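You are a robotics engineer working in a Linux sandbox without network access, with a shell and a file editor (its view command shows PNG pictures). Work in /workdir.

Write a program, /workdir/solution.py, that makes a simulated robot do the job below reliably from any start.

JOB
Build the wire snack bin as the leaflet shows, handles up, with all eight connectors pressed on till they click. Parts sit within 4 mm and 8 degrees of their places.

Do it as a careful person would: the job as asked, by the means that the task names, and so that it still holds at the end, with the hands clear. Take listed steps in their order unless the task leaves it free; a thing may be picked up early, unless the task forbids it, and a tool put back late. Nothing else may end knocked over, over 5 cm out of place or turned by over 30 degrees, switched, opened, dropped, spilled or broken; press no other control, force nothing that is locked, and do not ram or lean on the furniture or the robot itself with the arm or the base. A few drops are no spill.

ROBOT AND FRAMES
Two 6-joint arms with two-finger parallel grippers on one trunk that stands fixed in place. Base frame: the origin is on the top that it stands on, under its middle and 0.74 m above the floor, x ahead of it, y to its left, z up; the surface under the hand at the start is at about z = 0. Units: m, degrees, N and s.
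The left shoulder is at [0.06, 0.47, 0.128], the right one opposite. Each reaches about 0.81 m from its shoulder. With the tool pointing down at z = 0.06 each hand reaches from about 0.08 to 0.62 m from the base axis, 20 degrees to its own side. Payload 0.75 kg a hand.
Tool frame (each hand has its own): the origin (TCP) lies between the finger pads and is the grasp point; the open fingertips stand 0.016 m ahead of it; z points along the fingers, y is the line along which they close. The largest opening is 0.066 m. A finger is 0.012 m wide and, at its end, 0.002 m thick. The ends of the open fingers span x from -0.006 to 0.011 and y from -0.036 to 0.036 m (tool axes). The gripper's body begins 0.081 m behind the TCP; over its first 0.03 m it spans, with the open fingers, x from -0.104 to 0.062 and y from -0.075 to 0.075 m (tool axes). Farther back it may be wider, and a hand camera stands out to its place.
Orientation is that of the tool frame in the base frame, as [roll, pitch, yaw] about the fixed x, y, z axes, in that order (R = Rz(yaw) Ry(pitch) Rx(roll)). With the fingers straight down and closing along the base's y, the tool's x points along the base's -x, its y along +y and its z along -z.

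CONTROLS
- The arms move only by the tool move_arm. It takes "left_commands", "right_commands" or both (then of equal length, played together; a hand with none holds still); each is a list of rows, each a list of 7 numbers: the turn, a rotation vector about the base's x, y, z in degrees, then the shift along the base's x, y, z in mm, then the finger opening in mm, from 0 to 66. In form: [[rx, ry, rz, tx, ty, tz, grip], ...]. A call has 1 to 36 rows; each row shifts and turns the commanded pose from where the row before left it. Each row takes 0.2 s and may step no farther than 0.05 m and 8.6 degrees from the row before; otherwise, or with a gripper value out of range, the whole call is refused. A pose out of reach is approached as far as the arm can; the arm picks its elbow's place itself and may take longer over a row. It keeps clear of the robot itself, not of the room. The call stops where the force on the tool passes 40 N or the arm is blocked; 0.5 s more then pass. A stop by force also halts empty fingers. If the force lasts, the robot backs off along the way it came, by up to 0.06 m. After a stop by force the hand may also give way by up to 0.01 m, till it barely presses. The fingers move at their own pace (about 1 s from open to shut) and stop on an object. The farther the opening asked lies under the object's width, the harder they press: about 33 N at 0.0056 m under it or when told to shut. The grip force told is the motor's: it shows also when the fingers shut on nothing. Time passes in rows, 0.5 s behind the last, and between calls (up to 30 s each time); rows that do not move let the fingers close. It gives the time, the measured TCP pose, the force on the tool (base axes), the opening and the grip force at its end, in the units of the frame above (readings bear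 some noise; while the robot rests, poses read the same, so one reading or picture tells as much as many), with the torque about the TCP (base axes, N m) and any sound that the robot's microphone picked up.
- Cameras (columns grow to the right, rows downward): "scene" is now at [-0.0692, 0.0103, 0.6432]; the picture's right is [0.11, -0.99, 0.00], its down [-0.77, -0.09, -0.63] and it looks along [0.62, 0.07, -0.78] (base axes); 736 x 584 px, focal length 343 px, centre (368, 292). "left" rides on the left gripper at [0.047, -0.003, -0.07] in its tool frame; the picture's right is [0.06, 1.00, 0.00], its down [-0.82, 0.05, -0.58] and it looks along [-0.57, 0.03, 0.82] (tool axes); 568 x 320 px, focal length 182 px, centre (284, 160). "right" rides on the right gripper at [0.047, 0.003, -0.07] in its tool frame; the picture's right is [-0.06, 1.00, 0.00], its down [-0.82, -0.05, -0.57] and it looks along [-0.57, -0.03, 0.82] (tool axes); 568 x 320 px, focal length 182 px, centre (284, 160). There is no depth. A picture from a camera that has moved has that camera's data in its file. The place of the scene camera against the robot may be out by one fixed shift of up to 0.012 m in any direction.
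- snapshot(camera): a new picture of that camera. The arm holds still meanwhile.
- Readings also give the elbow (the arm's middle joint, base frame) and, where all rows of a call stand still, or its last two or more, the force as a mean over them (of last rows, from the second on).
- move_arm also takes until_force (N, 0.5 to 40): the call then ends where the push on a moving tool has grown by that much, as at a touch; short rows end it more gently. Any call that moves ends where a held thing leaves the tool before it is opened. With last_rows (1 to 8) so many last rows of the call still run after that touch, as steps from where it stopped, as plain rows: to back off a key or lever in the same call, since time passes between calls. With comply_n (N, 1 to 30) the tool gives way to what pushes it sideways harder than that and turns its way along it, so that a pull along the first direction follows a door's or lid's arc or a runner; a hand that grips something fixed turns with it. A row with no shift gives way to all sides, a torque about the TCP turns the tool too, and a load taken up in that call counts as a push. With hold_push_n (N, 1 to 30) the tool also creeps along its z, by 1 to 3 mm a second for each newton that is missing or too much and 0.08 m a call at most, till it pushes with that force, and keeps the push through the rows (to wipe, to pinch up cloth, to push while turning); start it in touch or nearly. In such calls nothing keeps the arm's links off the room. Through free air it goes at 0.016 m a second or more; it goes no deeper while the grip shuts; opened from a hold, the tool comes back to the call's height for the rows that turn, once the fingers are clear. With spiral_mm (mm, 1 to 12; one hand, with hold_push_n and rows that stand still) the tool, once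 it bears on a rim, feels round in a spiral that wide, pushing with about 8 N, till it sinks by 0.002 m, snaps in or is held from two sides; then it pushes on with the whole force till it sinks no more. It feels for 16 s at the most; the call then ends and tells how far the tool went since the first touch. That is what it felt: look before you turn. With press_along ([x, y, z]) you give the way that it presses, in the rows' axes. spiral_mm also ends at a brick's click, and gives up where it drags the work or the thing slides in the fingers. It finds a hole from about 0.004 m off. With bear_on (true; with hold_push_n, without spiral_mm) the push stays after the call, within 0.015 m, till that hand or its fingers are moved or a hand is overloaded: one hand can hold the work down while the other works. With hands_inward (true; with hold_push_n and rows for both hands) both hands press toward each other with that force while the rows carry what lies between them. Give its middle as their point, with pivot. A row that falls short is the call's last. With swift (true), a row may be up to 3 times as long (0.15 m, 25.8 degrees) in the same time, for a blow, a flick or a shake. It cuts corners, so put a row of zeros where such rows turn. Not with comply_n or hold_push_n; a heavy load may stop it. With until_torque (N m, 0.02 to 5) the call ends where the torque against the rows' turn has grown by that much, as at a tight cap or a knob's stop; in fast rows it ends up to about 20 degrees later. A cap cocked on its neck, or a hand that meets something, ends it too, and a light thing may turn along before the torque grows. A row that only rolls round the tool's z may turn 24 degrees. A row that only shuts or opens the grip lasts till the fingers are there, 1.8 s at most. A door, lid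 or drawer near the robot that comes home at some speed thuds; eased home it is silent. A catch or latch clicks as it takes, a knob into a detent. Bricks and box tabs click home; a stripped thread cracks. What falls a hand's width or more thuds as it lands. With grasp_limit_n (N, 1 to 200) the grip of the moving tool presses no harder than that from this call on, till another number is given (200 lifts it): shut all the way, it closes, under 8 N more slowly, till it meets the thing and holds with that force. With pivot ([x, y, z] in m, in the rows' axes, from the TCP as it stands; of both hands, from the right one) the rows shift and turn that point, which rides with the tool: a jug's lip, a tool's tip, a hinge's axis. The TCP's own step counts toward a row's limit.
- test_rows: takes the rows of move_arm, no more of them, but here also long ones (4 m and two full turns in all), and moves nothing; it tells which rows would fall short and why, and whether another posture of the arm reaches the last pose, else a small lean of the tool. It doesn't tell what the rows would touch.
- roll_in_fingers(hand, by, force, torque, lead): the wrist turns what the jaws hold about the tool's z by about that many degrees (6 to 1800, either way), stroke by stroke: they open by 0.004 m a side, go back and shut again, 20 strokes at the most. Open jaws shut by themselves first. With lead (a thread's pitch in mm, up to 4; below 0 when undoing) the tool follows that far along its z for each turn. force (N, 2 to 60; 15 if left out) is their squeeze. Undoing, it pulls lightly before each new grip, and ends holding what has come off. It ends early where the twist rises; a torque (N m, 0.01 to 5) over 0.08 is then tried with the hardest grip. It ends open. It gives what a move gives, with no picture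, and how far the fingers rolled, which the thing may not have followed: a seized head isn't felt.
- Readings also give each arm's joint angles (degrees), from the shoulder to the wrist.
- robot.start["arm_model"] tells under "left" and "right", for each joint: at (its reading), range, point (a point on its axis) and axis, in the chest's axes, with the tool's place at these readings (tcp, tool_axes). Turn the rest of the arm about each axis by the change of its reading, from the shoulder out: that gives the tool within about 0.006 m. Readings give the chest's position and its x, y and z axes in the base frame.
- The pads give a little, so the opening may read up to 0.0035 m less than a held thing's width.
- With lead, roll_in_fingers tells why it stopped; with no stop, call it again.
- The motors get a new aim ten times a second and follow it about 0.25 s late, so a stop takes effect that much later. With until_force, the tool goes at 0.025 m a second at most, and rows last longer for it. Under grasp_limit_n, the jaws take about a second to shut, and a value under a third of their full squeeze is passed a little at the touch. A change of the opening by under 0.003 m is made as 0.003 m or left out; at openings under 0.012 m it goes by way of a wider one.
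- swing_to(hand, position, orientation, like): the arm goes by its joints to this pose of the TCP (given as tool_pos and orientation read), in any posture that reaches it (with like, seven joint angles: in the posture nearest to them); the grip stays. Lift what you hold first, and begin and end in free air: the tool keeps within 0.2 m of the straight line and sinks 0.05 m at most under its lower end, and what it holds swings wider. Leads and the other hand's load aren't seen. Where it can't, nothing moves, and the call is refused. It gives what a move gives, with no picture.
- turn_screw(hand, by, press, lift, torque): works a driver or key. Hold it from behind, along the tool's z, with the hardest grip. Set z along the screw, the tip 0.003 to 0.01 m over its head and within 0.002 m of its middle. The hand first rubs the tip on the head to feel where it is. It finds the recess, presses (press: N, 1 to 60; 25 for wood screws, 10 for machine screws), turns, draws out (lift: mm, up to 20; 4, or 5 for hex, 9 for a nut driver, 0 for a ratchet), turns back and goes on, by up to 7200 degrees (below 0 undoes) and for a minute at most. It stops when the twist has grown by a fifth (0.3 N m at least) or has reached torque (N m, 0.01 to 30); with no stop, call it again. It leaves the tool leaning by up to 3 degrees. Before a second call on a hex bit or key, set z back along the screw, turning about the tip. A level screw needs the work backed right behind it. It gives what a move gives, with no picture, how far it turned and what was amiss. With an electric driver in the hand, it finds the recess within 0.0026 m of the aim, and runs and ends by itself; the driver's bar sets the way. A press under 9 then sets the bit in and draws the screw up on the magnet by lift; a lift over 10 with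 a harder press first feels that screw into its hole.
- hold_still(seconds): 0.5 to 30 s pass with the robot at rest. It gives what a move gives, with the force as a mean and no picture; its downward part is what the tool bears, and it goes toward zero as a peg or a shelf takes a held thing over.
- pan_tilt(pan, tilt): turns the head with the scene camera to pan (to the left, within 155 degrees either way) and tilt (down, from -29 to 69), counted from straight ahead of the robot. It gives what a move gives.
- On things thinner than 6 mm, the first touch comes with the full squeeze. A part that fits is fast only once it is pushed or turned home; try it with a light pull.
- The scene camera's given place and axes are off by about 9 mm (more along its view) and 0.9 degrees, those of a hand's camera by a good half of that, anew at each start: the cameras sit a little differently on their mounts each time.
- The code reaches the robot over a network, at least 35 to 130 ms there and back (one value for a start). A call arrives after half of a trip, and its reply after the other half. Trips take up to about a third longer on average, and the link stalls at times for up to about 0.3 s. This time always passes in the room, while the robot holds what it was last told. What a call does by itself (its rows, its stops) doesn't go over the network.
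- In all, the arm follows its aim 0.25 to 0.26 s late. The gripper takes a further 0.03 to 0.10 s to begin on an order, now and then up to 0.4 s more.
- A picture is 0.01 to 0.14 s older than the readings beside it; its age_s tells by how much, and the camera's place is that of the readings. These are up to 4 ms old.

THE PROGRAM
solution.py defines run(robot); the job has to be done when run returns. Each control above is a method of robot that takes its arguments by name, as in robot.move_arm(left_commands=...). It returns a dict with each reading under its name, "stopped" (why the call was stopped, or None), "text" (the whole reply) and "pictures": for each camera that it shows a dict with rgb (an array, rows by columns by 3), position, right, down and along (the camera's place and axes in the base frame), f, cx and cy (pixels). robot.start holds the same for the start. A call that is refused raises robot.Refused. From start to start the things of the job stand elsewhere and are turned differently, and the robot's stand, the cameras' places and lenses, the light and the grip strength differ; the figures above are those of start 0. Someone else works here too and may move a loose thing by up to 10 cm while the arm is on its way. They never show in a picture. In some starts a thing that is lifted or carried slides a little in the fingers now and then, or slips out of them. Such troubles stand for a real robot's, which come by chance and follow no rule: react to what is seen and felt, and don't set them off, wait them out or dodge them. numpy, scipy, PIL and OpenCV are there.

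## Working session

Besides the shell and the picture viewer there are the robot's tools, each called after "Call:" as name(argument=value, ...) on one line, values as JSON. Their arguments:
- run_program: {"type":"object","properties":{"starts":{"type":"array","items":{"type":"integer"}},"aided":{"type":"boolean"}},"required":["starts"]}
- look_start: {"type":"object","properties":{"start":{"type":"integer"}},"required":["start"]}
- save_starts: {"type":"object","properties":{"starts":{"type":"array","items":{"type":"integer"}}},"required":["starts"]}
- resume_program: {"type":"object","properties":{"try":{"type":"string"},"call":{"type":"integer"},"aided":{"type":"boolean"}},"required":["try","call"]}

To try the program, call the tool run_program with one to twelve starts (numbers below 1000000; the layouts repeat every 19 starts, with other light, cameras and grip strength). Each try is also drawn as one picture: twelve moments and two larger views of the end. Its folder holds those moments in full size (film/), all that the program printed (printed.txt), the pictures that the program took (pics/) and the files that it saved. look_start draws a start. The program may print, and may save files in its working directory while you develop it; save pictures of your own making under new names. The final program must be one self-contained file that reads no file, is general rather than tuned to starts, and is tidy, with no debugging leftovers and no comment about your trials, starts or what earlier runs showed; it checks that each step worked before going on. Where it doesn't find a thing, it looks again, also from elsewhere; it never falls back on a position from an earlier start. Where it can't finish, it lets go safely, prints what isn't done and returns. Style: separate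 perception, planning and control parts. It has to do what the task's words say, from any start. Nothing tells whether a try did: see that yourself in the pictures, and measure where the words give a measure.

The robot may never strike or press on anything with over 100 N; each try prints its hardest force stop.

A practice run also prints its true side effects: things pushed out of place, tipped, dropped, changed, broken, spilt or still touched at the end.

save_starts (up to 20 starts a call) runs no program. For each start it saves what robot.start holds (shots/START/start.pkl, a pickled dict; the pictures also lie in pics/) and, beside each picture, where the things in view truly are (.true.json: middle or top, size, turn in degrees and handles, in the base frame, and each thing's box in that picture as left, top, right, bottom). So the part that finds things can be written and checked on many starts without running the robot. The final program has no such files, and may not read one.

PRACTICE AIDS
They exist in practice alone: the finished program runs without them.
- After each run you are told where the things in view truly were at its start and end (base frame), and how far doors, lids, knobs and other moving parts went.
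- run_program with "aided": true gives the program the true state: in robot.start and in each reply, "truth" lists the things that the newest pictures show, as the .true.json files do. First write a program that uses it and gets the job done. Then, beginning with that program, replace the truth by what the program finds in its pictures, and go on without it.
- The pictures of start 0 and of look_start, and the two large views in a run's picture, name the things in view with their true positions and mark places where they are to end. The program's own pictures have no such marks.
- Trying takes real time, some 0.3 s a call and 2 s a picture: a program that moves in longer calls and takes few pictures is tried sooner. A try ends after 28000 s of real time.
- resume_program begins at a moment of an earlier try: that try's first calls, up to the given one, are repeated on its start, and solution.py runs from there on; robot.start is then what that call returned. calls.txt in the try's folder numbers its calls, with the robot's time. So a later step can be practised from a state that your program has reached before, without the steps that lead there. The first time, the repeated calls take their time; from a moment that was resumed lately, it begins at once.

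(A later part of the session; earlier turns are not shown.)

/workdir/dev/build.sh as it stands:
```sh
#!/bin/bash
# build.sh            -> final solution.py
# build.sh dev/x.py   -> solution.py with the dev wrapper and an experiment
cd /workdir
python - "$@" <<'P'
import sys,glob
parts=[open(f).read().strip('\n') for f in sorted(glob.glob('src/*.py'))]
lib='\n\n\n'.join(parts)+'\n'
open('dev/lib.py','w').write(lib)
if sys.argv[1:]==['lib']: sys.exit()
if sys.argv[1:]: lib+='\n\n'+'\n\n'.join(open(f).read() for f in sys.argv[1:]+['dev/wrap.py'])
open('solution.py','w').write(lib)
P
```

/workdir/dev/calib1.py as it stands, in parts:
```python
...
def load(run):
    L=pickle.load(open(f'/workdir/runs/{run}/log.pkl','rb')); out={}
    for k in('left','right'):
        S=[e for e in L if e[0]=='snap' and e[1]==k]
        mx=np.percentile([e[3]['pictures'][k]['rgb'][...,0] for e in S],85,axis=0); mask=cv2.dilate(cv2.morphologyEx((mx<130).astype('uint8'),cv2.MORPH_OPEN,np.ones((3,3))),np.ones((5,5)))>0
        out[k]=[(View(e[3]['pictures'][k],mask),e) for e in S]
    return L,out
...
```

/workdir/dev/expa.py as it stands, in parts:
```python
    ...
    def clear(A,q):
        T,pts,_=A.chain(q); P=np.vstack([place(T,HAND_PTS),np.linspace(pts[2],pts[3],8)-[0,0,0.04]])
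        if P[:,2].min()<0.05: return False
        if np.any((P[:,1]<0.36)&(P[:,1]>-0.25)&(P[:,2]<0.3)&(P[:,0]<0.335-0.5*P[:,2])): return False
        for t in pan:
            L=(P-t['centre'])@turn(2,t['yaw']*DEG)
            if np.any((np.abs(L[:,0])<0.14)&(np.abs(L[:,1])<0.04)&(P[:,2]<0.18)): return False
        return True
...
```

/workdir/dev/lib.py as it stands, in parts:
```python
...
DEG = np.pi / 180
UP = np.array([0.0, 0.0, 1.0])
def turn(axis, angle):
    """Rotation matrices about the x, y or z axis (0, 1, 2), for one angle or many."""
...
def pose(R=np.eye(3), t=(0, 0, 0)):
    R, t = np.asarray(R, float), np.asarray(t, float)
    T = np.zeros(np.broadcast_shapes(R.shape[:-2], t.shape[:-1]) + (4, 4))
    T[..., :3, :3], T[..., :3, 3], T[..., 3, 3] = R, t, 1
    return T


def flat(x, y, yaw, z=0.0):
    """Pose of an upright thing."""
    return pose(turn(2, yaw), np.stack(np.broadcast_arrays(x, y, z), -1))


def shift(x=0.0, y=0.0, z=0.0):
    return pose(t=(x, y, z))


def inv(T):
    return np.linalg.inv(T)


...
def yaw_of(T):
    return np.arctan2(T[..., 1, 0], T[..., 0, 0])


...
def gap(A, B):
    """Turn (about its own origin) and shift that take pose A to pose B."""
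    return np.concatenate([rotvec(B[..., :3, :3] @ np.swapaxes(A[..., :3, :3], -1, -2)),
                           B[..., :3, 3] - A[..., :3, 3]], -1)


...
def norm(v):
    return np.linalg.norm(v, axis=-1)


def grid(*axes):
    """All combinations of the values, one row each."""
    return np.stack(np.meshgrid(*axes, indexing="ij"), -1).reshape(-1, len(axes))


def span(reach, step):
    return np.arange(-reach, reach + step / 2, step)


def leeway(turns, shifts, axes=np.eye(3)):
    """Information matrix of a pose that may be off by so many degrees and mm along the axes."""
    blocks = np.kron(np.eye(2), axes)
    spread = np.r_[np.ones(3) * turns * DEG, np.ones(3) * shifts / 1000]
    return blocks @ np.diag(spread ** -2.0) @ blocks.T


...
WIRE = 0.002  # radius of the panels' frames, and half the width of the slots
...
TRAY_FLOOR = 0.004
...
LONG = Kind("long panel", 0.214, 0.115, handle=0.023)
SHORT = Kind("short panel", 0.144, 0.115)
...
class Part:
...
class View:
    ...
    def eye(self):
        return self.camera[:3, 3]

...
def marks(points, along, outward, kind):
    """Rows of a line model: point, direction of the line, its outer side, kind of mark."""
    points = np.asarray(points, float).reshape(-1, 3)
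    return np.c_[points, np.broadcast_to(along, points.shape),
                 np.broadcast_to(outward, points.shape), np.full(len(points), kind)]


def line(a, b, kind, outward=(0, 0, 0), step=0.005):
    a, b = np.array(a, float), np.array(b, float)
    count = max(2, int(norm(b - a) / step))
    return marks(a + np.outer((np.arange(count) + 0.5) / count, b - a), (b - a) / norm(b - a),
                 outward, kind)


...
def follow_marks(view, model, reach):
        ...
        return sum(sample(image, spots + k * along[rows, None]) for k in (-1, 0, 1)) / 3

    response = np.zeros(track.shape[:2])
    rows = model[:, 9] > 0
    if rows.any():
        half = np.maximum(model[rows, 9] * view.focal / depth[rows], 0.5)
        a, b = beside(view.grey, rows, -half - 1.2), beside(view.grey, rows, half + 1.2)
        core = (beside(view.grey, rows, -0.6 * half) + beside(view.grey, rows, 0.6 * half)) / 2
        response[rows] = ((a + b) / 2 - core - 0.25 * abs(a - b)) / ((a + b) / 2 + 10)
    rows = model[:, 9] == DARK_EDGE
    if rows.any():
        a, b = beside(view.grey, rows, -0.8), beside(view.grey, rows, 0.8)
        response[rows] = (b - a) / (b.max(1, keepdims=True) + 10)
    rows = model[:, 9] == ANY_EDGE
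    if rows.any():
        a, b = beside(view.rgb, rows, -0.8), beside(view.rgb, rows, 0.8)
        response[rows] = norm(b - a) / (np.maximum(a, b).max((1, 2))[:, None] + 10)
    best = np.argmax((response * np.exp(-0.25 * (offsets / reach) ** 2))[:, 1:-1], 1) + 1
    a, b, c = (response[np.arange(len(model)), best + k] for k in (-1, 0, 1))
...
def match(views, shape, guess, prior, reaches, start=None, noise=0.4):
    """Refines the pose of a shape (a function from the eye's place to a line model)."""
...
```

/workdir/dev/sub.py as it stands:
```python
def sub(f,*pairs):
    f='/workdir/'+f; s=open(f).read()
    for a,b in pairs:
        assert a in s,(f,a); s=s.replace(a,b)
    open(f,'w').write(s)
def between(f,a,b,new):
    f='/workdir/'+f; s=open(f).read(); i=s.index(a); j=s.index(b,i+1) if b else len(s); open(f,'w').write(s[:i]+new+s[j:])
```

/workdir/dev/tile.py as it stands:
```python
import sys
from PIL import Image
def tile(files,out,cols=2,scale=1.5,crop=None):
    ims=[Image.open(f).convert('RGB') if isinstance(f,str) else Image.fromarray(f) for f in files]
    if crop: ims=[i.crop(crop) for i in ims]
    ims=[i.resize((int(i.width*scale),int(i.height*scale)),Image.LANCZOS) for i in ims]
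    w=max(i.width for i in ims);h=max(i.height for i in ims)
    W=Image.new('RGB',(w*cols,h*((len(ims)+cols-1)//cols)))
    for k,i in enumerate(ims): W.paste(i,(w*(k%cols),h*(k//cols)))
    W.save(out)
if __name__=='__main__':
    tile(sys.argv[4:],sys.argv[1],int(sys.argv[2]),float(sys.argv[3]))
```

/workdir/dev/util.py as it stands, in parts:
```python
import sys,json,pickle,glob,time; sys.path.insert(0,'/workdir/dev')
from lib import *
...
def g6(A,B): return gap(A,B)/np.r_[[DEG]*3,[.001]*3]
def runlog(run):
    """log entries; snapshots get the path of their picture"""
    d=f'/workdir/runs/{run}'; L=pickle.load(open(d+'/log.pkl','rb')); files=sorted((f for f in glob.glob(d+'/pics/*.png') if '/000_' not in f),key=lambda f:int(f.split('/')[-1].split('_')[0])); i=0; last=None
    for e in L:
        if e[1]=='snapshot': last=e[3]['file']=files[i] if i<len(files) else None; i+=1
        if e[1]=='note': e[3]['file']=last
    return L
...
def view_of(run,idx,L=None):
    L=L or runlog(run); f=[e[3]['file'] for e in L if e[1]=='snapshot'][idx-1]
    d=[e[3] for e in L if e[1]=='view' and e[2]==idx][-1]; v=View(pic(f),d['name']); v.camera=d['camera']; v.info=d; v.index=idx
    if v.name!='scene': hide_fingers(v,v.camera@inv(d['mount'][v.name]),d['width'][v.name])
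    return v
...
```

View /tmp/a.png

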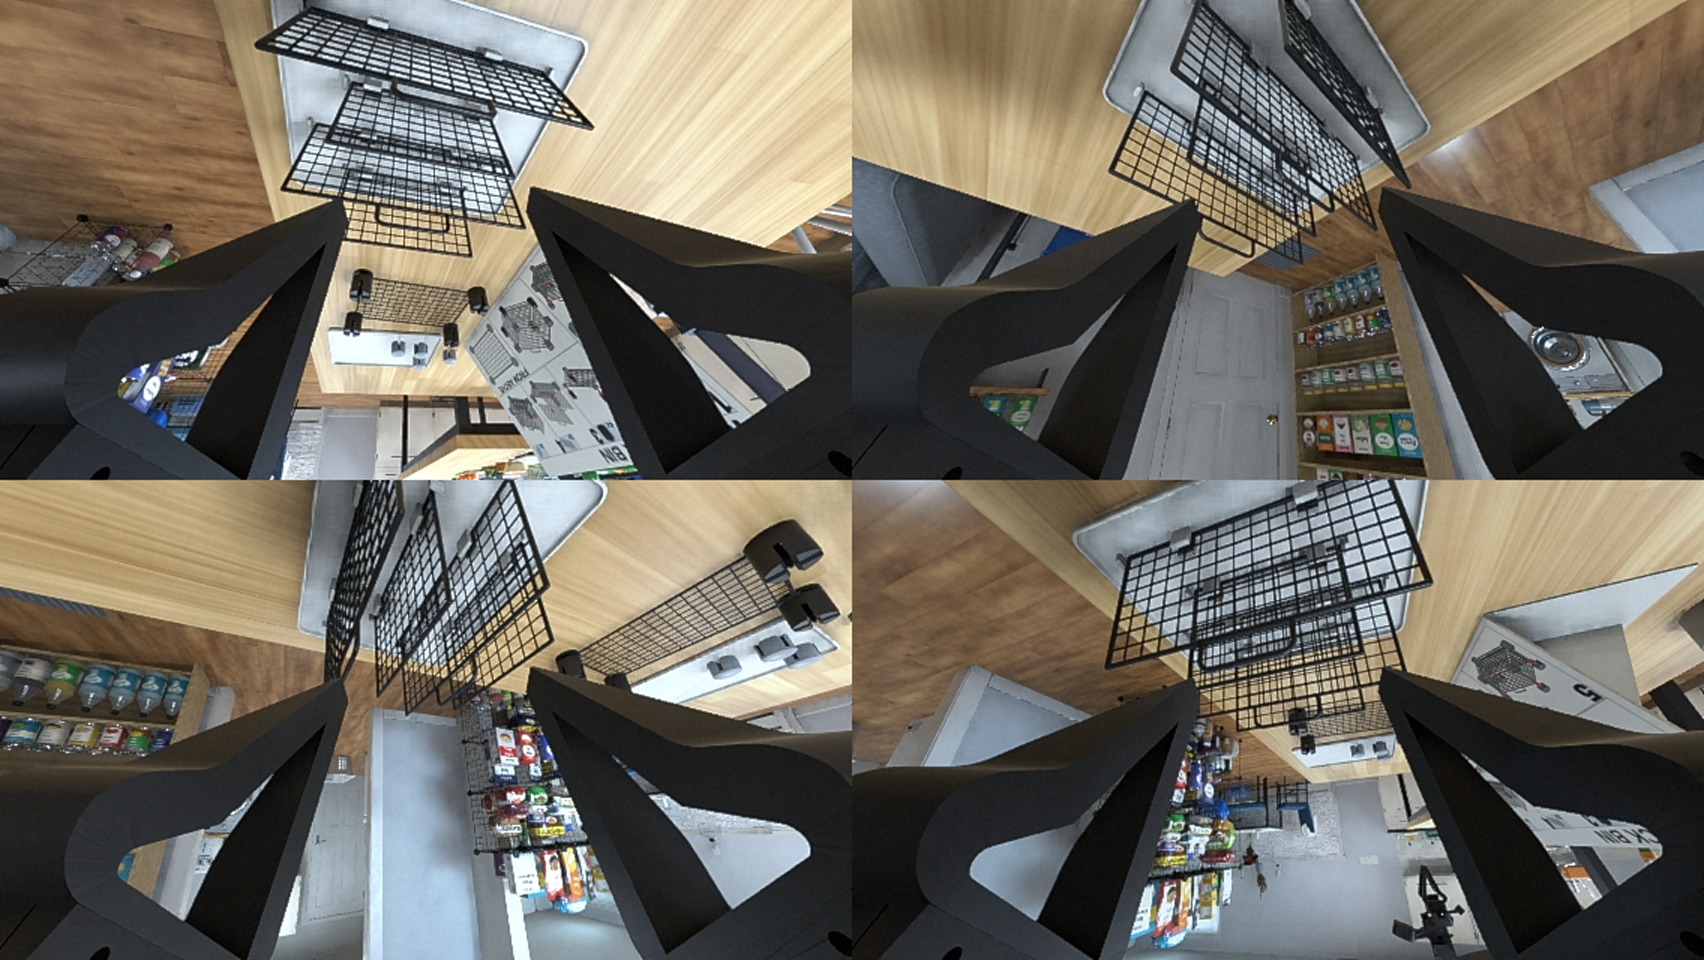

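View /workdir/start0/pics/000_scene.png

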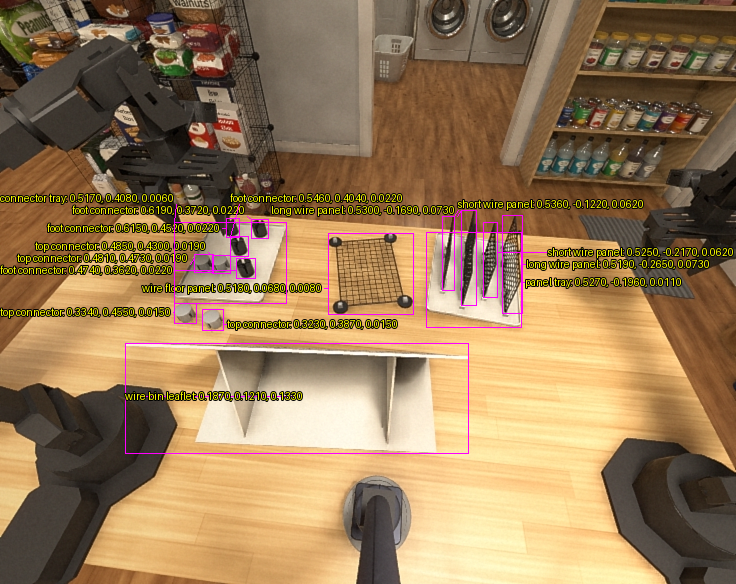

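```bash
cd /workdir; sed -n '/fit_connector/,$p' runs/009_start8/trace.txt | cut -c1-150 | head -150
```

```text
38 fit_connector foot connector 1 wall 82 cpu 5
38 fetch_connector foot connector wall 82 cpu 5
   41 sight_connector left#18 True [-0.03 -0.12 -0.21 -0.9  -1.02  2.8 ]
41 take left wall 90 cpu 6
   50 sight_floor left#19 False [0. 0. 0.] cost 40 n 1
   50 sight_held_connector left#19 True [ 0.29 -1.45  0.61  0.48 -0.26 -0.77]
50 sink left wall 114 cpu 7
      51 [-0.52 -0.44  0.07  0.75 -1.09 29.36] F [-1.7  1.5  0.1] w 34.7
      52 [-0.06 -0.05 -0.17  0.46 -0.57 23.73] F [-2.5  1.1  1.1] w 34.7
      53 [ 0.44  0.07 -0.09  0.45  0.41 20.67] F [-1.9  2.3  0.5] w 34.7
      54 [ 0.58  0.28  0.4   0.1   0.16 18.23] F [-1.8  0.7  1.4] w 34.7
      55 [ 0.76  0.56 -0.   -0.61 -0.08 15.27] F [-2.1  2.1 -0.2] w 34.7
      56 [ 1.01  0.31 -0.05  0.29  0.2  13.81] F [-1.1  1.4  0.4] w 34.7
      57 [ 0.75  0.45  0.23  0.38 -0.68 12.58] F [-1.4  1.6  1. ] w 34.7
      58 [ 0.74  0.43  0.23  0.65 -0.8  12.06] F [-2.1  2.5  2.6] w 34.7
      59 [ 0.83  0.57  0.22  0.19 -0.68 12.09] F [-1.4  0.9  1.8] w 34.7
      60 [ 0.88  0.63  0.21 -0.04 -0.56 12.09] F [-1.3  1.5  0.9] w 34.7
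      61 [ 0.9   0.66  0.21  0.03 -0.57 11.68] F [-0.6  0.7  2.8] w 34.7
      62 [ 1.18  0.81  0.3  -0.03 -0.65  9.84] F [-4.9  2.7  6.6] w 34.7
      63 [ 1.29  0.84  0.28  0.04 -0.33  9.08] F [-4.9  2.   8.1] w 34.7
      64 [ 1.49  1.14  0.26  0.33 -0.71  7.9 ] F [-7.4  5.1 12. ] w 34.7
64 press left wall 140 cpu 7
      65 [ 1.53  1.2   0.25  0.32 -0.78  7.85] F [-3.6  2.6 12.4] w 34.7
      66 [ 1.62  1.25  0.24  0.07 -0.9   7.56] F [ 1.8 -2.5 15.9] w 34.7
      67 [ 1.6   1.19  0.22  0.28 -1.01  7.4 ] F [ 0.  -0.7 24.3] w 34.7
      68 [ 1.5   1.12  0.2   0.36 -1.19  7.14] F [ 2.7 -2.5 17.8] w 34.7
      69 [ 1.52  1.13  0.17  0.31 -1.15  7.02] F [-1.9 -1.  22.8] w 34.7
      70 [ 1.43  1.09 -0.04  0.23 -1.03  6.19] F [ 2.5 -3.  26.3] w 34.7
      71 [ 1.66  0.88  0.08  0.2  -0.81  5.29] F [ 5.  -1.7 26.2] w 34.7
      72 [ 1.69  0.92 -0.02  0.09 -0.37  5.65] F [-2.   2.6  7.4] w 34.7
72 let_go left wall 158 cpu 7
      73 [ 2.1   1.85  0.11 -2.03  0.42 -0.34] F [-1.8  0.4  0.6] w 47.7
74 drag_floor wall 161 cpu 7
   76 sight_floor left#20 True [ 0.01  0.03 -0.21] cost 49 n 1
76 take left wall 166 cpu 8
85 let_go left wall 202 cpu 8
87 find_floor wall 205 cpu 8
   90 sight_floor left#21 True [-2.81 -3.33 -3.41] cost 51 n 2
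   92 sight_floor left#22 True [ 0.02 -0.04 -0.03] cost 52 n 2
92 fit_connector foot connector 2 wall 218 cpu 9
92 fetch_connector foot connector wall 218 cpu 9
   94 sight_connector left#23 True [ 0.14 -0.08 -1.83 -0.17 -0.32  0.6 ]
94 take left wall 228 cpu 10
   103 sight_floor left#24 False [0. 0. 0.] cost 52 n 2
   103 sight_held_connector left#24 False [0. 0. 0. 0. 0. 0.]
103 sink left wall 245 cpu 11
      104 [ 0.09  0.01 -0.06 -0.2   0.41 28.52] F [-0.1 -0.4  1.5] w 34.9
      105 [ 0.12 -0.01 -0.02 -0.35 -0.38 23.91] F [ 0.7 -0.5  2.3] w 34.9
      106 [ 0.04 -0.25 -0.07 -0.57 -0.14 21.27] F [ 0.5 -0.4  2.3] w 34.9
      107 [ 0.05 -0.26 -0.05 -0.16 -0.42 17.21] F [ 0.2 -0.6  1.2] w 34.9
      108 [ 0.03 -0.27 -0.01  0.12 -0.67 14.31] F [ 0.2 -0.4  2.1] w 34.9
      109 [ 0.5  -0.43  0.55  1.15  1.63 11.82] F [ 0.7 -0.8  1.5] w 34.9
      110 [ 0.45 -0.44  0.6   0.81  1.63  9.95] F [-0.3 -0.7  2.1] w 34.9
      111 [ 0.37 -0.51  0.53  0.53  1.01  8.98] F [-1.6  2.   5.7] w 34.9
      112 [ 0.27 -0.55  0.62  0.48  0.94  7.48] F [-1.9  3.   8.8] w 34.9
112 press left wall 259 cpu 11
      113 [ 0.09 -0.56  0.6   0.6   0.82  6.39] F [-0.1  0.1 11.9] w 34.9
      114 [ 0.08 -0.57  0.54  0.46  0.99  5.99] F [ 2.2 -4.4 12.6] w 34.9
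      115 [ 0.04 -0.69  0.51  0.21  1.    5.2 ] F [ 2.5 -3.4 15.4] w 34.9
      116 [-0.05 -0.7   0.48  0.29  0.82  4.82] F [ 4.6 -5.  17.3] w 34.9
   ! 117 heard: snap
      117 [ 0.14 -0.64  0.33  0.33  1.18  1.78] F [ 5.1 -4.9 17.2] w 34.9
      118 [ 0.09 -0.55  0.29  0.15  1.12  1.66] F [ 2.6 -2.3 24.3] w 34.9
      119 [ 0.02 -0.52  0.35  0.14  0.98  1.47] F [ 3.9 -5.7 26.1] w 34.9
      120 [ 0.22 -0.58  0.34  0.27  1.57  1.69] F [ 1.5 -0.2  1.7] w 34.9
120 let_go left wall 273 cpu 11
      121 [ 0.69 -0.22  0.32 -1.1   3.11  0.94] F [-1.   2.2  0.4] w 47.9
122 fit_connector foot connector 0 wall 276 cpu 11
122 fetch_connector foot connector wall 276 cpu 11
   124 sight_connector left#25 True [-0.09 -0.07  0.85 -0.79  0.42  1.32]
124 take left wall 280 cpu 11
   132 sight_floor left#26 True [0.   0.38 0.17] cost 63 n 2
   132 sight_held_connector left#26 True [-0.88 -1.37 -1.09 -0.04 -0.21 -0.53]
132 sink left wall 296 cpu 11
      133 [-0.16 -0.14 -0.24 -0.44 -1.09 31.39] F [-3.4  0.5 -0.3] w 34.9
      134 [-0.11  0.35 -0.25 -0.03 -0.02 24.04] F [-3.4  1.2 -0.3] w 34.9
      135 [-0.05  0.48 -0.28  0.18  0.2  20.96] F [-2.6  1.   0.4] w 34.9
      136 [ 0.07  0.59  0.07  0.56  0.97 18.51] F [-2.2  1.2  1.1] w 34.9
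      137 [ 0.04  0.58 -0.32  1.    0.44 16.67] F [-1.7  1.   0.4] w 34.9
      138 [-0.31  0.68 -0.27  1.07 -0.9  14.74] F [-3.   1.6  0.2] w 34.9
      139 [-0.04  1.46 -0.28 -1.82 -0.01 13.44] F [-3.8  1.6 -1.5] w 34.9
      140 [-0.27  1.15 -0.39  0.59  0.44 12.95] F [-3.   1.3  0.8] w 34.9
      141 [ 0.4   0.55  0.29  1.78  0.09 13.06] F [-1.2  1.1  0.5] w 34.9
      142 [ 0.85  0.54 -0.11  0.85 -0.06 12.89] F [-1.9  0.8  0.2] w 34.9
      143 [ 0.97  1.16  0.11 -1.12  0.46 12.41] F [-3.4  2.2 -0.6] w 34.9
      144 [ 0.67  0.64  0.2   1.05 -0.82 12.92] F [-2.8  0.1  1.2] w 34.9
      145 [ 0.73  0.95  0.22 -0.09 -0.54 12.49] F [-2.   1.3  0.6] w 34.9
      146 [ 0.89  1.09  0.19 -0.53 -0.1  12.1 ] F [-0.6  0.2  0.9] w 34.9
      147 [ 0.88  1.08  0.19 -0.37 -0.27 11.33] F [-4.6  1.8  3. ] w 34.9
      148 [ 0.79  0.89  0.19  0.63 -0.82 10.72] F [-4.1  1.5  3.9] w 34.9
      149 [ 0.6   0.47  0.17  2.19 -1.76 10.08] F [-3.   1.9  6.1] w 34.9
      150 [ 0.71  0.54  0.21  2.05 -1.56  8.84] F [-4.4  1.9  7.6] w 34.9
      151 [ 0.71  0.52  0.19  2.25 -1.74  8.02] F [-8.1  3.3  9.5] w 34.9
151 press left wall 337 cpu 11
      152 [ 0.67  0.45  0.18  2.67 -2.01  7.84] F [-1.2 -0.1 13.1] w 34.9
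      153 [ 0.74  0.44  0.15  2.63 -1.95  7.  ] F [-0.6  0.6 15.6] w 34.9
      154 [ 0.86  0.49  0.17  2.4  -1.92  6.1 ] F [ 1.5 -0.9 18.9] w 34.9
      155 [ 0.7   0.53  0.21  2.56 -1.9   4.8 ] F [ 5.6 -1.9 17.3] w 34.9
   ! 156 heard: snap
      156 [ 0.72  0.76  0.23  2.01 -1.93  2.81] F [ 0.4  0.2 23.4] w 34.9
      157 [ 0.88  0.76  0.26  1.34 -1.21  0.33] F [-0.5  0.2 30.7] w 34.9
      158 [ 0.87  0.71  0.25  1.36 -1.17  0.05] F [-1.3  1.1 31.2] w 34.9
      159 [ 1.    0.81  0.24  1.43 -0.89  1.18] F [-6.3  2.5  3.8] w 34.9
159 let_go left wall 355 cpu 11
      160 [ 0.89  0.95  0.43  2.15 -0.21 -0.91] F [-0.1  0.9  1.3] w 47.9
161 fit_connector foot connector 3 wall 359 cpu 11
161 fetch_connector foot connector wall 359 cpu 11
   163 sight_connector left#27 True [-0.11  0.01 -4.47 -1.33 -1.19  2.03]
163 take left wall 365 cpu 12
   171 sight_floor left#28 False [0. 0. 0.] cost 63 n 2
   171 sight_held_connector left#28 False [0. 0. 0. 0. 0. 0.]
171 sink left wall 395 cpu 12
      172 [-0.31 -0.35 -0.37  0.9  -0.53 28.57] F [1.2 0.3 0.9] w 34.7
      173 [ 0.11  0.02  0.22  0.01 -0.13 24.12] F [ 0.5 -0.4  0.7] w 34.7
      174 [ 0.18  0.01 -0.33 -1.33 -0.28 21.  ] F [0.8 0.2 1.1] w 34.7
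      175 [ 0.17  0.2   0.05 -1.2   0.05 17.16] F [0.4 0.8 1.5] w 34.7
      176 [ 0.17 -0.28  0.65  1.32  0.59 15.39] F [ 1.7 -0.1  1.9] w 34.7
      177 [ 0.23 -0.3   0.15  0.19 -0.03 14.33] F [ 0.4 -0.7  1. ] w 34.7
      178 [ 0.14 -0.29  0.62  0.02 -0.23 12.08] F [ 1.2 -0.9  1.2] w 34.7
      179 [ 0.42 -0.32  0.23 -1.01 -0.69 10.16] F [-1.5  0.6  2.7] w 34.7
      180 [ 0.5  -0.36  0.19 -0.89 -0.58  9.8 ] F [-3.8  2.9  5.3] w 34.7
      181 [ 0.46 -0.5  -0.04 -0.78 -0.91  9.75] F [-1.8  1.9  6.1] w 34.7
      182 [ 0.19 -0.57  0.1  -0.02 -1.58  9.25] F [-2.5  1.7  6.5] w 34.7
      183 [-0.04 -0.82  0.26  0.97 -2.54  8.81] F [-0.4  0.2  7.4] w 34.7
      184 [ 0.03 -0.9   0.35  1.12 -2.83  7.79] F [-4.2  3.6 10.8] w 34.7
184 press left wall 423 cpu 12
      185 [-0.   -0.96  0.37  1.29 -3.03  7.75] F [-1.4  0.7 14.6] w 34.7
      186 [-0.07 -1.03  0.25  1.24 -3.19  7.62] F [ 3.1  0.3 15.8] w 34.7
      187 [-0.31 -1.12  0.58  1.16 -3.03  7.4 ] F [ 2.5 -2.2 22.3] w 34.7
      188 [-0.27 -1.09  0.5   0.95 -2.94  7.35] F [ 6.6 -3.2 23.8] w 34.7
      189 [-0.38 -1.11  0.48  1.04 -2.93  7.37] F [ 5.9 -2.7 26.4] w 34.7
      190 [-0.39 -1.24  0.7   1.1  -2.9   6.04] F [ 4.  -3.2 28.7] w 34.7
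      191 [-0.3  -1.34  0.7   1.22 -2.85  5.86] F [ 3.2 -1.1 30.8] w 34.7
      192 [-0.15 -1.34  0.49  1.03 -2.63  6.43] F [-1.3  1.7  8.9] w 34.7
192 let_go left wall 439 cpu 12
      193 [-0.12 -1.39  0.4   0.93 -2.68  6.68] F [1.  0.  0.3] w 47.9
checkpoint feet 194
   196 sight_floor scene#29 True [-0.12  0.14 -0.17] cost 96 n 2
checkpoint end 207
```

```bash
cd /workdir
cat > src/37_panels.py <<'E'
def panel_shape(kind, eye, mesh=True):
    """Line model of a wall panel: frame, handle and, if the eye sees its face, mesh."""
    half, top = kind.length / 2 - WIRE, kind.height - WIRE
    model = [line((-half + 0.003, 0, z), (half - 0.003, 0, z), WIRE) for z in (WIRE, top)]
    model += [line((x, 0, 0.005), (x, 0, top - 0.003), WIRE, step=0.004) for x in (-half, half)]
    if kind.handle:
        bar = top + kind.handle
        model += [line((x, 0, top + 0.004), (x, 0, bar - 0.007), WIRE, step=0.003) for x in (-0.03, 0.03)]
        model.append(line((-0.022, 0, bar), (0.022, 0, bar), WIRE, step=0.004))
    if mesh and abs(eye[1]) > 0.35 * norm(eye - [0, 0, top / 2]):
        xs, zs = np.linspace(-half, half, 2 * round(half / 0.007) + 1), np.linspace(WIRE, top, 17)
        model.append(marks(grid(xs[2:-1:2], 0, zs[1::2]), UP, 0, 0.0007))
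        model.append(marks(grid(xs[1::2], 0, zs[2:-1:2]), (1, 0, 0), 0, 0.0007))
    return np.vstack(model)
E
dev/build.sh lib; cat > dev/t_rack.py <<'E'
import sys; sys.path.insert(0,'/workdir/dev')
from util import *
for run,n in ('009_start8',8),('009_start1',1):
    L=runlog(run); N=len([e for e in L if e[1]=='snapshot']); V=[view_of(run,i,L) for i in range(N-4,N+1)]
    b=pickle.load(open(sorted(glob.glob(f'/workdir/runs/{run}/ck_*.pkl'),key=lambda f:int(f.split('_')[-1][:-4]))[-1],'rb'))
    rack=b.room.rack; print(run,rack[:3,3],yaw_of(rack)/DEG)
    t0=time.time()
    for off in span(.088,.008):
        o=[]
        for kind in LONG,SHORT:
            g=rack@flat(off,0,np.pi/2,TRAY_FLOOR); pr=leeway([2,.5,1.5],[3,5,1.5],g[:3,:3])
            a=match(V[:2],partial(panel_shape,kind,mesh=False),g,pr,(5,3,2))
            m=match(V[:2],partial(panel_shape,kind),g,pr,(2,1.5),a.pose)
            o+=['%.2f %.2f'%(a.share,m.share),np.round(g6(np.eye(4),inv(rack@flat(0,0,np.pi/2))@m.pose),1)]
        print('%4.0f'%(off*1000),*o)
    print(time.time()-t0)
E
python dev/t_rack.py
```

```text
009_start8 [ 0.51 -0.21  0.  ] -2.05469926291319
 -88 0.12 0.12 [-0.1  0.4 -3.1 -1.8 86.8  3.1] 0.22 0.18 [-1.1  0.8 -0.8  0.8 87.4  5.1]
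 -80 0.16 0.16 [ 0.8  0.7  1.  -1.1 80.7  3.9] 0.26 0.18 [ 0.6  1.5  1.  -0.3 78.9  5.4]
 -72 0.15 0.14 [-0.4 -0.2  0.1 -0.5 69.7 -0.4] 0.37 0.28 [-0.3  1.5 -1.9 -0.5 70.5  1.1]
 -64 0.14 0.19 [-0.9 -0.1 -1.9 -1.1 62.5  7. ] 0.40 0.39 [ 0.5  1.5  1.4 -0.4 65.  10.2]
 -56 0.17 0.19 [ 0.3 -0.5  1.1  1.  57.   2. ] 0.31 0.35 [ 0.3  1.6 -1.8 -0.7 56.6  3.6]
 -48 0.16 0.13 [-1.2 -0.1  1.2 -1.4 45.2  4.2] 0.26 0.24 [-0.7  1.5  0.4 -0.5 47.4  3.7]
 -40 0.20 0.18 [-0.   0.4  1.1 -0.8 40.7  2.6] 0.37 0.39 [ 0.2  1.4  0.1 -0.3 40.3  3.6]
 -32 0.20 0.21 [-0.1 -0.1  0.9 -1.1 32.4  3.7] 0.34 0.37 [ 1.9  1.3 -1.8 -0.2 34.7  4.8]
 -24 0.17 0.17 [ 0.6 -0.3 -0.5  1.2 25.3  4.8] 0.33 0.33 [ 0.3  1.3  0.2 -0.2 25.3  3.5]
 -16 0.18 0.18 [-0.8 -0.   0.6 -1.5 14.6  3.3] 0.43 0.32 [ 0.3  1.5 -1.9 -0.4 15.5  4.2]
  -8 0.15 0.16 [-0.7  0.1  0.6  1.3  7.3  3.6] 0.41 0.32 [ 1.   1.4  2.4 -0.3 10.6  5.9]
   0 0.21 0.18 [-0.5  0.1  1.1 -1.5 -1.   5.6] 0.36 0.27 [ 0.1  1.5 -2.4 -0.4  0.8  5.6]
   8 0.19 0.16 [-0.1 -0.  -1.4  0.6 -7.3  5.2] 0.31 0.29 [ 0.6  1.2  0.8  0.1 -5.9  4.6]
  16 0.20 0.20 [  1.2   0.4   0.2  -0.3 -13.5   6.4] 0.34 0.30 [  1.    1.4   0.6   0.1 -14.6   5.1]
  24 0.22 0.21 [  0.6   1.2   0.1  -4.1 -22.1   6.4] 0.43 0.33 [  1.4   1.2   0.2   0.2 -21.9   5.4]
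  32 0.28 0.20 [  0.4  -1.1   0.    4.  -30.4   3.3] 0.40 0.35 [  0.7   1.2   2.1   0.1 -32.1   3.4]
  40 0.18 0.21 [ -0.3   0.5  -0.5  -1.3 -39.7   3.7] 0.42 0.34 [  0.2   1.3  -1.4   0.1 -39.3   4.6]
  48 0.26 0.21 [ -0.3   0.    0.4   4.1 -47.7   3.9] 0.45 0.36 [ -0.8   1.    2.    0.3 -48.2   4. ]
  56 0.18 0.19 [ -0.3   0.6  -2.7   1.7 -57.1   1.6] 0.37 0.27 [ -0.9   1.1   0.1   0.3 -57.3   4.2]
  64 0.23 0.19 [  0.3  -0.1   0.7   1.8 -63.    5.3] 0.37 0.25 [ -0.3   0.5  -0.3   0.4 -66.2   3.7]
  72 0.20 0.18 [ -0.3  -0.1   0.   -2.1 -73.2  -0.3] 0.32 0.32 [ -2.9   1.3   1.4   0.2 -74.2   3.1]
  80 0.18 0.19 [  0.5   0.6   0.8   1.2 -78.4   3.9] 0.22 0.22 [  0.2   0.1  -1.    0.4 -79.2   4. ]
  88 0.12 0.15 [ -0.8  -0.3  -2.1  -0.7 -88.4   5.3] 0.21 0.17 [ -1.9  -0.2  -0.2  -0.1 -92.6   1.9]
1.040104866027832
009_start1 [ 0.49 -0.22  0.  ] -7.606664693702518
 -88 0.12 0.13 [ 0.7  0.  -0.5  0.5 88.3  4. ] 0.23 0.27 [-1.4 -0.  -0.4  0.2 88.3  4. ]
 -80 0.12 0.14 [-2.3 -0.4  0.3 -7.2 75.   4.2] 0.29 0.28 [ 0.1  1.   2.4 -2.2 80.4  3.7]
 -72 0.16 0.17 [-1.5  0.1 -0.9  2.1 69.3  4.5] 0.34 0.37 [ 0.1  1.6 -2.1 -2.3 73.   4.8]
 -64 0.17 0.18 [-0.3 -0.  -0.2 -0.4 62.4  3.5] 0.30 0.28 [ 0.2  0.8  0.3 -2.  64.   3.5]
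 -56 0.15 0.17 [ 1.  -0.2  1.1 -0.3 57.6  4. ] 0.17 0.20 [ 0.   1.2 -0.1 -1.3 56.   2.9]
 -48 0.17 0.17 [ 0.4  0.1 -2.6  0.8 49.8  4.8] 0.28 0.37 [ 0.1  1.8 -2.1 -2.4 47.1  4.4]
 -40 0.20 0.20 [-0.1  0.2  1.8  1.7 41.   4.7] 0.26 0.33 [ 0.2  0.2  2.7  0.5 39.4  3.3]
 -32 0.20 0.20 [ 0.9 -0.1 -2.1 -0.3 32.9  2.7] 0.22 0.28 [ 0.9  0.4 -2.4  0.1 32.   3.8]
 -24 0.15 0.17 [ 0.3 -0.   2.3 -0.2 24.5  2.4] 0.31 0.33 [-0.3  0.3  1.8  0.4 24.   3.9]
 -16 0.14 0.16 [ 0.7  0.3 -2.2 -0.  15.7  2.2] 0.29 0.32 [-0.5  0.1 -2.2  0.6 16.5  3.7]
  -8 0.19 0.15 [-1.4 -0.4  1.9  1.1  6.4  3.7] 0.23 0.22 [-0.2 -0.5 -1.2  0.9  5.5  2.2]
   0 0.17 0.14 [ 0.7 -0.1 -2.2 -0.5 -0.3  1.5] 0.28 0.23 [ 0.9  0.1  1.4  2.4 -0.7  2.1]
   8 0.15 0.13 [ 0.2 -0.   1.8  1.2 -9.5  1.6] 0.27 0.24 [ 0.2  0.3 -1.6  2.1 -8.6  3.3]
  16 0.17 0.17 [ -0.3   0.6  -1.7  -0.3 -18.2   2.9] 0.28 0.23 [  1.8   0.2   1.    2.3 -15.1   3.8]
  24 0.17 0.18 [  0.3  -0.9   0.4  -0.3 -23.4   4.4] 0.37 0.27 [ -0.5   0.2  -2.4   2.3 -24.5   3.2]
  32 0.16 0.16 [ -1.6  -0.2  -1.9   0.4 -35.    3.2] 0.33 0.24 [ -1.1   0.5  -2.5   1.9 -36.8   0.7]
  40 0.12 0.14 [ -0.4   0.1   0.9  -0.5 -40.9   2.7] 0.35 0.24 [ -2.2  -0.1  -2.4   2.3 -41.4   7.2]
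  48 0.18 0.18 [  2.6  -0.6  -0.1   0.2 -47.5  -0.6] 0.37 0.28 [  2.9  -0.1  -0.9   2.5 -46.4   0.7]
  56 0.12 0.16 [  0.7   0.2   1.2  -3.1 -55.9   3.7] 0.28 0.22 [  1.3   0.4  -0.    2.2 -55.4   1.5]
  64 0.11 0.14 [  1.6  -0.6   1.3  -0.6 -63.4   4. ] 0.32 0.21 [ -0.   -0.1  -1.8   2.5 -64.6   3.3]
  72 0.18 0.15 [ -1.2  -0.1  -1.2  -0.6 -71.4   5.6] 0.32 0.23 [ -1.4   1.6   0.2   2.6 -72.6   6. ]
  80 0.14 0.16 [ -1.2  -0.4   3.1  -0.8 -79.    4. ] 0.24 0.22 [  1.3  -0.2  -2.5   2.4 -77.3   4. ]
  88 0.12 0.13 [  1.2  -0.3  -0.5  -0.9 -86.6   4.8] 0.27 0.18 [  0.9   1.3  -2.5   2.8 -87.9   4.4]
1.0459437370300293
```

```bash
cd /workdir; sed -i 's/rack@flat(off,0,np.pi\/2,TRAY_FLOOR)/rack@flat(0,off,0,TRAY_FLOOR)/; s/inv(rack@flat(0,0,np.pi\/2))/inv(rack)/' dev/t_rack.py; python dev/t_rack.py
```

```text
009_start8 [ 0.51 -0.21  0.  ] -2.05469926291319
 -88 0.53 0.53 [  -5.4    0.2    0.    -3.9 -100.3    6.9] 0.19 0.19 [  1.4  -0.2  -0.1  -5.  -87.3   7.5]
 -80 0.21 0.20 [  1.3  -0.1  -0.1  -0.5 -77.3   4.5] 0.22 0.22 [  1.3  -0.1  -0.1  -1.8 -77.5   4.9]
 -72 0.45 0.49 [  1.4   0.5   0.    0.9 -70.4   2.3] 0.46 0.47 [ -0.5  -0.    0.2   0.9 -70.4   2.4]
 -64 0.37 0.44 [  1.9   0.6   0.   -3.4 -63.5   3.3] 0.40 0.40 [  1.9  -0.4  -0.2  -1.4 -63.6   3.7]
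 -56 0.31 0.31 [  1.5  -1.2  -0.4   1.9 -53.7   6. ] 0.28 0.27 [  3.    0.1  -0.1   3.  -52.9   3.1]
 -48 0.28 0.31 [ -1.9   0.   -0.1  -1.4 -48.    3.6] 0.25 0.26 [ -1.9  -0.1  -0.1  -4.5 -48.    3.6]
 -40 0.28 0.29 [  1.4   0.1  -0.1   0.9 -34.8   1. ] 0.33 0.35 [  1.4  -0.5  -0.4  -4.4 -34.7   1. ]
 -32 0.35 0.28 [ -2.1  -0.2  -0.3  -1.7 -34.3  -1. ] 0.42 0.36 [ -2.   -0.5  -0.6  -2.5 -34.2  -0.6]
 -24 0.20 0.18 [ -0.1   0.2   1.7   1.6 -23.3   3.3] 0.71 0.79 [ -2.3   0.2   0.2   1.7 -23.1   0.9]
 -16 0.25 0.27 [  0.8   0.8   0.4  -5.9 -17.    1.2] 0.50 0.79 [ -2.2   0.1   0.1   1.8 -23.    1. ]
  -8 0.36 0.30 [ 1.4 -0.2 -0.4  0.1 -5.2  1.5] 0.38 0.33 [ 1.3  0.3  0.1 -0.2 -6.8  7. ]
   0 0.37 0.32 [ 1.4  0.4  0.2  0.1 -0.7  9.4] 0.37 0.29 [ 1.3 -0.5 -0.4 -0.7  1.2  5.2]
   8 0.37 0.39 [ 0.6 -0.3 -0.3  1.7  6.2  9. ] 0.44 0.31 [ 0.7  0.9  1.4 -3.6  8.1  2.9]
  16 0.38 0.38 [ 1.3  0.2  2.   1.3 21.6  1.7] 0.44 0.50 [ 0.4 -0.9 -1.3  4.  14.9  8.4]
  24 0.74 0.76 [-2.1 -0.  -0.   2.2 24.5  2.1] 0.39 0.44 [-1.1  0.   0.  -0.5 21.6  8.5]
  32 0.65 0.53 [ 1.4 -0.1 -0.1  2.3 30.   4.5] 0.51 0.55 [ 1.8  0.3  0.3 -5.2 29.5  5.8]
  40 0.57 0.37 [ 0.7 -0.1 -0.2  3.2 41.3  2.8] 0.49 0.37 [ 0.8  0.7  0.2 -0.5 41.3  2.8]
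  48 0.34 0.31 [-0.   0.2  0.2 -0.9 47.9  5.6] 0.40 0.33 [-3.2  0.2  2.8 -0.2 44.2  1.8]
  56 0.35 0.29 [ 0.8  1.   1.1 -1.8 54.5  9.9] 0.42 0.32 [ 0.5 -1.  -0.9 -1.8 53.7 10. ]
  64 0.30 0.29 [-0.4  0.7  1.   3.9 66.3 -1. ] 0.53 0.45 [ 4.2 -1.3 -1.   2.9 73.9  0.7]
  72 0.46 0.52 [-1.9 -0.3 -0.3 -4.4 72.6  2.3] 0.87 0.82 [-2.1 -0.   0.1  2.3 72.4  2.1]
  80 0.48 0.36 [ 4.5 -0.4 -0.7 -4.1 83.   4.9] 0.66 0.46 [ 4.2 -1.6 -1.1  5.2 82.6  4.8]
  88 0.33 0.26 [-9.   0.  -0.1  0.9 84.9  2.4] 0.46 0.33 [-1.1  0.  -0.6 -2.6 84.3  2.3]
1.0369901657104492
009_start1 [ 0.49 -0.22  0.  ] -7.606664693702518
 -88 0.37 0.24 [  2.9  -0.3   0.4   0.4 -81.6   2.6] 0.42 0.27 [  2.9   0.5  -0.3  -6.  -81.9   2.2]
 -80 0.30 0.21 [  2.   -0.2   0.    0.5 -79.4   6.6] 0.26 0.30 [  0.7   0.3   2.4  -4.4 -75.4  12.9]
 -72 0.76 0.78 [ -1.9   0.1   0.2   0.6 -72.4   1.5] 0.61 0.68 [ -1.8  -0.5   0.7  -6.4 -71.8   2.2]
 -64 0.55 0.78 [ -1.8   0.    0.2   0.6 -72.2   1.6] 0.57 0.61 [ -0.5   0.4   0.4   5.7 -68.8   3.3]
 -56 0.31 0.24 [  1.   -0.1  -0.    1.8 -53.4   4. ] 0.32 0.28 [  1.    0.4  -0.2   2.3 -53.5   3.7]
 -48 0.30 0.26 [  0.   -0.5   0.3   2.9 -45.5   6.1] 0.30 0.30 [ -0.1  -0.3   0.3   1.2 -45.2   6.4]
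 -40 0.27 0.26 [ -0.3   0.8  -1.3   1.2 -41.3   3.4] 0.27 0.29 [ -0.4   0.4  -0.9  -1.6 -40.7   4. ]
 -32 0.15 0.22 [ -0.2  -0.3   1.5   3.1 -31.4   6.6] 0.26 0.34 [  0.   -0.    0.3   3.8 -32.2   7.1]
 -24 0.31 0.30 [ -1.5  -0.1   0.4  -0.9 -23.9   2.1] 0.63 0.63 [ -1.8   0.2  -0.    0.6 -24.    2.9]
 -16 0.17 0.19 [  0.3  -0.    0.6  -0.9 -14.3   5.7] 0.42 0.38 [  1.4   0.4   0.   -0.7 -17.4   3.4]
  -8 0.24 0.25 [ 1.3  0.  -0.4  0.9 -6.5 -0.7] 0.38 0.33 [ 2.   0.1  0.1 -3.1 -5.3  1. ]
   0 0.29 0.31 [-2.5  0.4  0.   0.6 -4.6  4.3] 0.28 0.26 [-2.6  0.1  0.1 -2.  -4.5  4.6]
   8 0.32 0.35 [-0.3  0.   0.3  1.1  8.   4.9] 0.41 0.41 [-0.4 -0.1  0.7  1.3  8.   4.8]
  16 0.27 0.28 [ 0.9  0.7 -0.6 -0.  17.   6. ] 0.23 0.32 [-2.   0.7 -0.1 -0.  10.7  2.9]
  24 0.65 0.71 [-2.5  0.1  0.2  0.6 23.2  1.9] 0.45 0.46 [-0.1 -0.1 -0.3  1.1 23.6  9. ]
  32 0.58 0.74 [-2.6  0.   0.1  0.7 23.3  1.5] 0.34 0.34 [ 0.4 -0.1  0.2  0.5 29.3  1.2]
  40 0.35 0.31 [ 0.6 -0.1  0.8  0.6 40.4  5.2] 0.29 0.28 [-0.4 -0.6 -0.8 -0.8 40.8  3. ]
  48 0.35 0.30 [ 0.1  0.2  0.8  0.2 47.5  5.2] 0.29 0.29 [ 1.2  0.1  0.2 -1.4 46.8  4.4]
  56 0.33 0.28 [ 0.3 -0.2 -0.3  0.3 54.3  7.1] 0.28 0.30 [ 0.3 -0.3 -0.2 -3.2 55.3  5.4]
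  64 0.22 0.25 [-0.4  0.1 -0.1 -0.  62.7  5.4] 0.21 0.26 [ 3.1 -0.8 -3.   0.5 69.1  3.9]
  72 0.60 0.44 [-1.8 -0.   0.2 -0.3 72.1  2.3] 0.88 0.83 [-1.8  0.   0.3  0.4 72.   2.5]
  80 0.26 0.24 [ 5.  -0.9 -1.1 -0.2 87.   1.4] 0.49 0.72 [-1.5 -0.1  0.1  0.7 72.6  2.3]
  88 0.24 0.19 [-2.2 -0.3 -0.1  5.3 85.4  5.2] 0.45 0.31 [-2.9  0.1  0.   4.1 86.7  3.3]
1.044769048690796
```

```bash
cd /workdir; python - <<'P'
import sys; sys.path.insert(0,'dev')
from sub import *
sub('src/30_vision.py',("""        response[rows] = ((a + b) / 2 - core - 0.25 * abs(a - b)) / ((a + b) / 2 + 10)
""","""        response[rows] = ((a + b) / 2 - core - 0.25 * abs(a - b)) / ((a + b) / 2 + 10)
        response[rows] /= np.clip(3 * half - 0.5, 1, 4)[:, None]  # thick wires have to be darker
"""))
P
cat >> src/37_panels.py <<'E'


def match_panel(views, kind, guess, prior, starts, reaches=(5, 3, 2)):
    """The best fit of a wall panel near a guess, out of several starting poses."""
    frame = max((match(views, partial(panel_shape, kind, mesh=False), guess, prior, reaches, start)
                 for start in starts), key=lambda found: found.count)
    found = match(views, partial(panel_shape, kind), guess, prior, (2, 1.5), frame.pose)
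    found.share = frame.share
    return found


def seek_panels(views, rack):
    """The panels that stand in the rack's clips, the surest first."""
    fits = []
    for kind, offset in product((LONG, SHORT), span(0.088, 0.008)):
        guess = rack @ shift(0, offset, TRAY_FLOOR)
        prior = leeway([2, 0.4, 1], [3, 5, 2], guess[:3, :3])
        starts = [guess @ pose(turn(0, lean)) for lean in (-2 * DEG, 2 * DEG)]
        fits.append((match_panel(views, kind, guess, prior, starts), kind))
    panels = []
    for found, kind in sorted(fits, key=lambda fit: -fit[0].share):
        if found.share > 0.5 and all(norm(gap(found.pose, p.pose)[3:]) > 0.03 for p in panels):
            panels.append(Part(kind, found.pose))
    return panels
E
dev/build.sh lib; cat > dev/t_rack.py <<'E'
import sys; sys.path.insert(0,'/workdir/dev')
from util import *
import lib
from itertools import combinations
m0=lib.match_panel; rec=[]
def mp(views,kind,*a,**k):
    r=m0(views,kind,*a,**k); rec.append((r,kind)); return r
lib.match_panel=mp
for run,n in ('009_start8',8),('009_start1',1):
    L=runlog(run); N=len([e for e in L if e[1]=='snapshot']); V=[view_of(run,i,L) for i in range(N-4,N+1)]
    b=pickle.load(open(sorted(glob.glob(f'/workdir/runs/{run}/ck_*.pkl'),key=lambda f:int(f.split('_')[-1][:-4]))[-1],'rb'))
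    rack=b.room.rack
    for c in (0,),(1,),(2,),(0,1),(2,3),(0,1,2),(2,3,4):
        t0=time.time(); rec.clear(); P=seek_panels([V[i] for i in c],rack)
        sh=lambda p:[r.share for r,k in rec if r.pose is p.pose][0]
        false=max(r.share for r,k in rec if not any(k is p.kind and norm(gap(r.pose,p.pose)[3:])<.004 for p in P))
        print(c,' | '.join('%s %.2f %s'%(p.kind.name[0],sh(p),np.round(g6(np.eye(4),inv(rack)@p.pose)[[0,3,4,5]])) for p in sorted(P,key=lambda p:p.pose[1,3])),'false %.2f  %.1fs'%(false,time.time()-t0))
E
python dev/t_rack.py
```

```text
(0,) s 1.00 [ -2.   0. -70.   4.] | s 0.71 [ -2.   3. -23.   4.] | l 0.70 [-2.  2. 24.  3.] | s 0.87 [-2.  2. 72.  2.] false 0.97  0.9s
(1,) l 0.88 [ -2.   2. -71.   3.] | s 0.80 [ -2.   2. -23.   1.] | l 0.75 [ 2.  2. 30.  5.] | s 0.94 [-2.  2. 73.  2.] false 0.73  0.9s
(2,) l 0.92 [ -2.   1. -72.   1.] | s 0.80 [ -2.   1. -25.   1.] | l 0.82 [-2.  1. 24.  2.] | s 0.60 [-3. -2. 71.  3.] false 0.71  0.9s
(0, 1) l 0.87 [ -2.   2. -71.   3.] | s 0.69 [ -2.   2. -23.   1.] | l 0.67 [-2.  2. 24.  2.] | s 0.86 [-2.  2. 72.  2.] false 0.75  1.7s
(2, 3) l 0.81 [ -2.   1. -72.   2.] | s 0.70 [ -2.   2. -25.   1.] | l 0.72 [-2.  2. 24.  1.] | s 0.57 [-2.  2. 71.  3.] false 0.48  1.7s
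(0, 1, 2) l 0.82 [ -2.   1. -71.   3.] | s 0.64 [ -2.   2. -24.   2.] | l 0.70 [-2.  2. 24.  2.] | s 0.67 [-2.  2. 72.  2.] false 0.64  2.5s
(2, 3, 4) l 0.77 [ -2.   1. -72.   2.] | s 0.64 [ -2.   2. -24.   2.] | l 0.67 [-3.  2. 23.  2.] | s 0.61 [-2.  2. 71.  3.] false 0.55  2.5s
(0,) l 0.76 [ -0.  -0. -69.   4.] | s 0.66 [ -2.   1. -24.   3.] | l 0.72 [-2.  1. 24.  2.] | s 0.82 [-2.  1. 72.  2.] false 0.71  0.9s
(1,) l 0.91 [ -2.   1. -73.   1.] | s 0.78 [ -2.   0. -24.   2.] | l 0.69 [-3.  1. 22.  2.] | l 0.87 [-2.  0. 72.  4.] false 0.86  0.9s
(2,) l 0.85 [ -2.   1. -72.   3.] | s 0.67 [ -2.   0. -24.   1.] | l 0.91 [-2.  0. 24.  2.] | s 0.91 [-3.  0. 72.  1.] false 0.81  0.9s
(0, 1) l 0.72 [ -2.   1. -73.   1.] | s 0.64 [ -2.   0. -24.   3.] | l 0.68 [-3.  1. 23.  2.] | s 0.83 [-2.  0. 72.  2.] false 0.58  1.7s
(2, 3) l 0.76 [ -2.   0. -71.   2.] | s 0.61 [ -2.   1. -25.   3.] | l 0.79 [-2.  1. 24.  2.] | s 0.79 [-2.  0. 71.  2.] false 0.56  1.7s
(0, 1, 2) l 0.73 [ -2.   0. -72.   3.] | s 0.59 [ -2.   1. -24.   2.] | l 0.71 [-2.  1. 23.  2.] | s 0.84 [-2.  0. 72.  2.] false 0.50  2.4s
(2, 3, 4) l 0.73 [ -2.   1. -72.   2.] | s 0.59 [ -2.   1. -24.   2.] | l 0.77 [-2.  1. 24.  2.] | s 0.75 [-2.  0. 72.  3.] false 0.62  2.5s
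```

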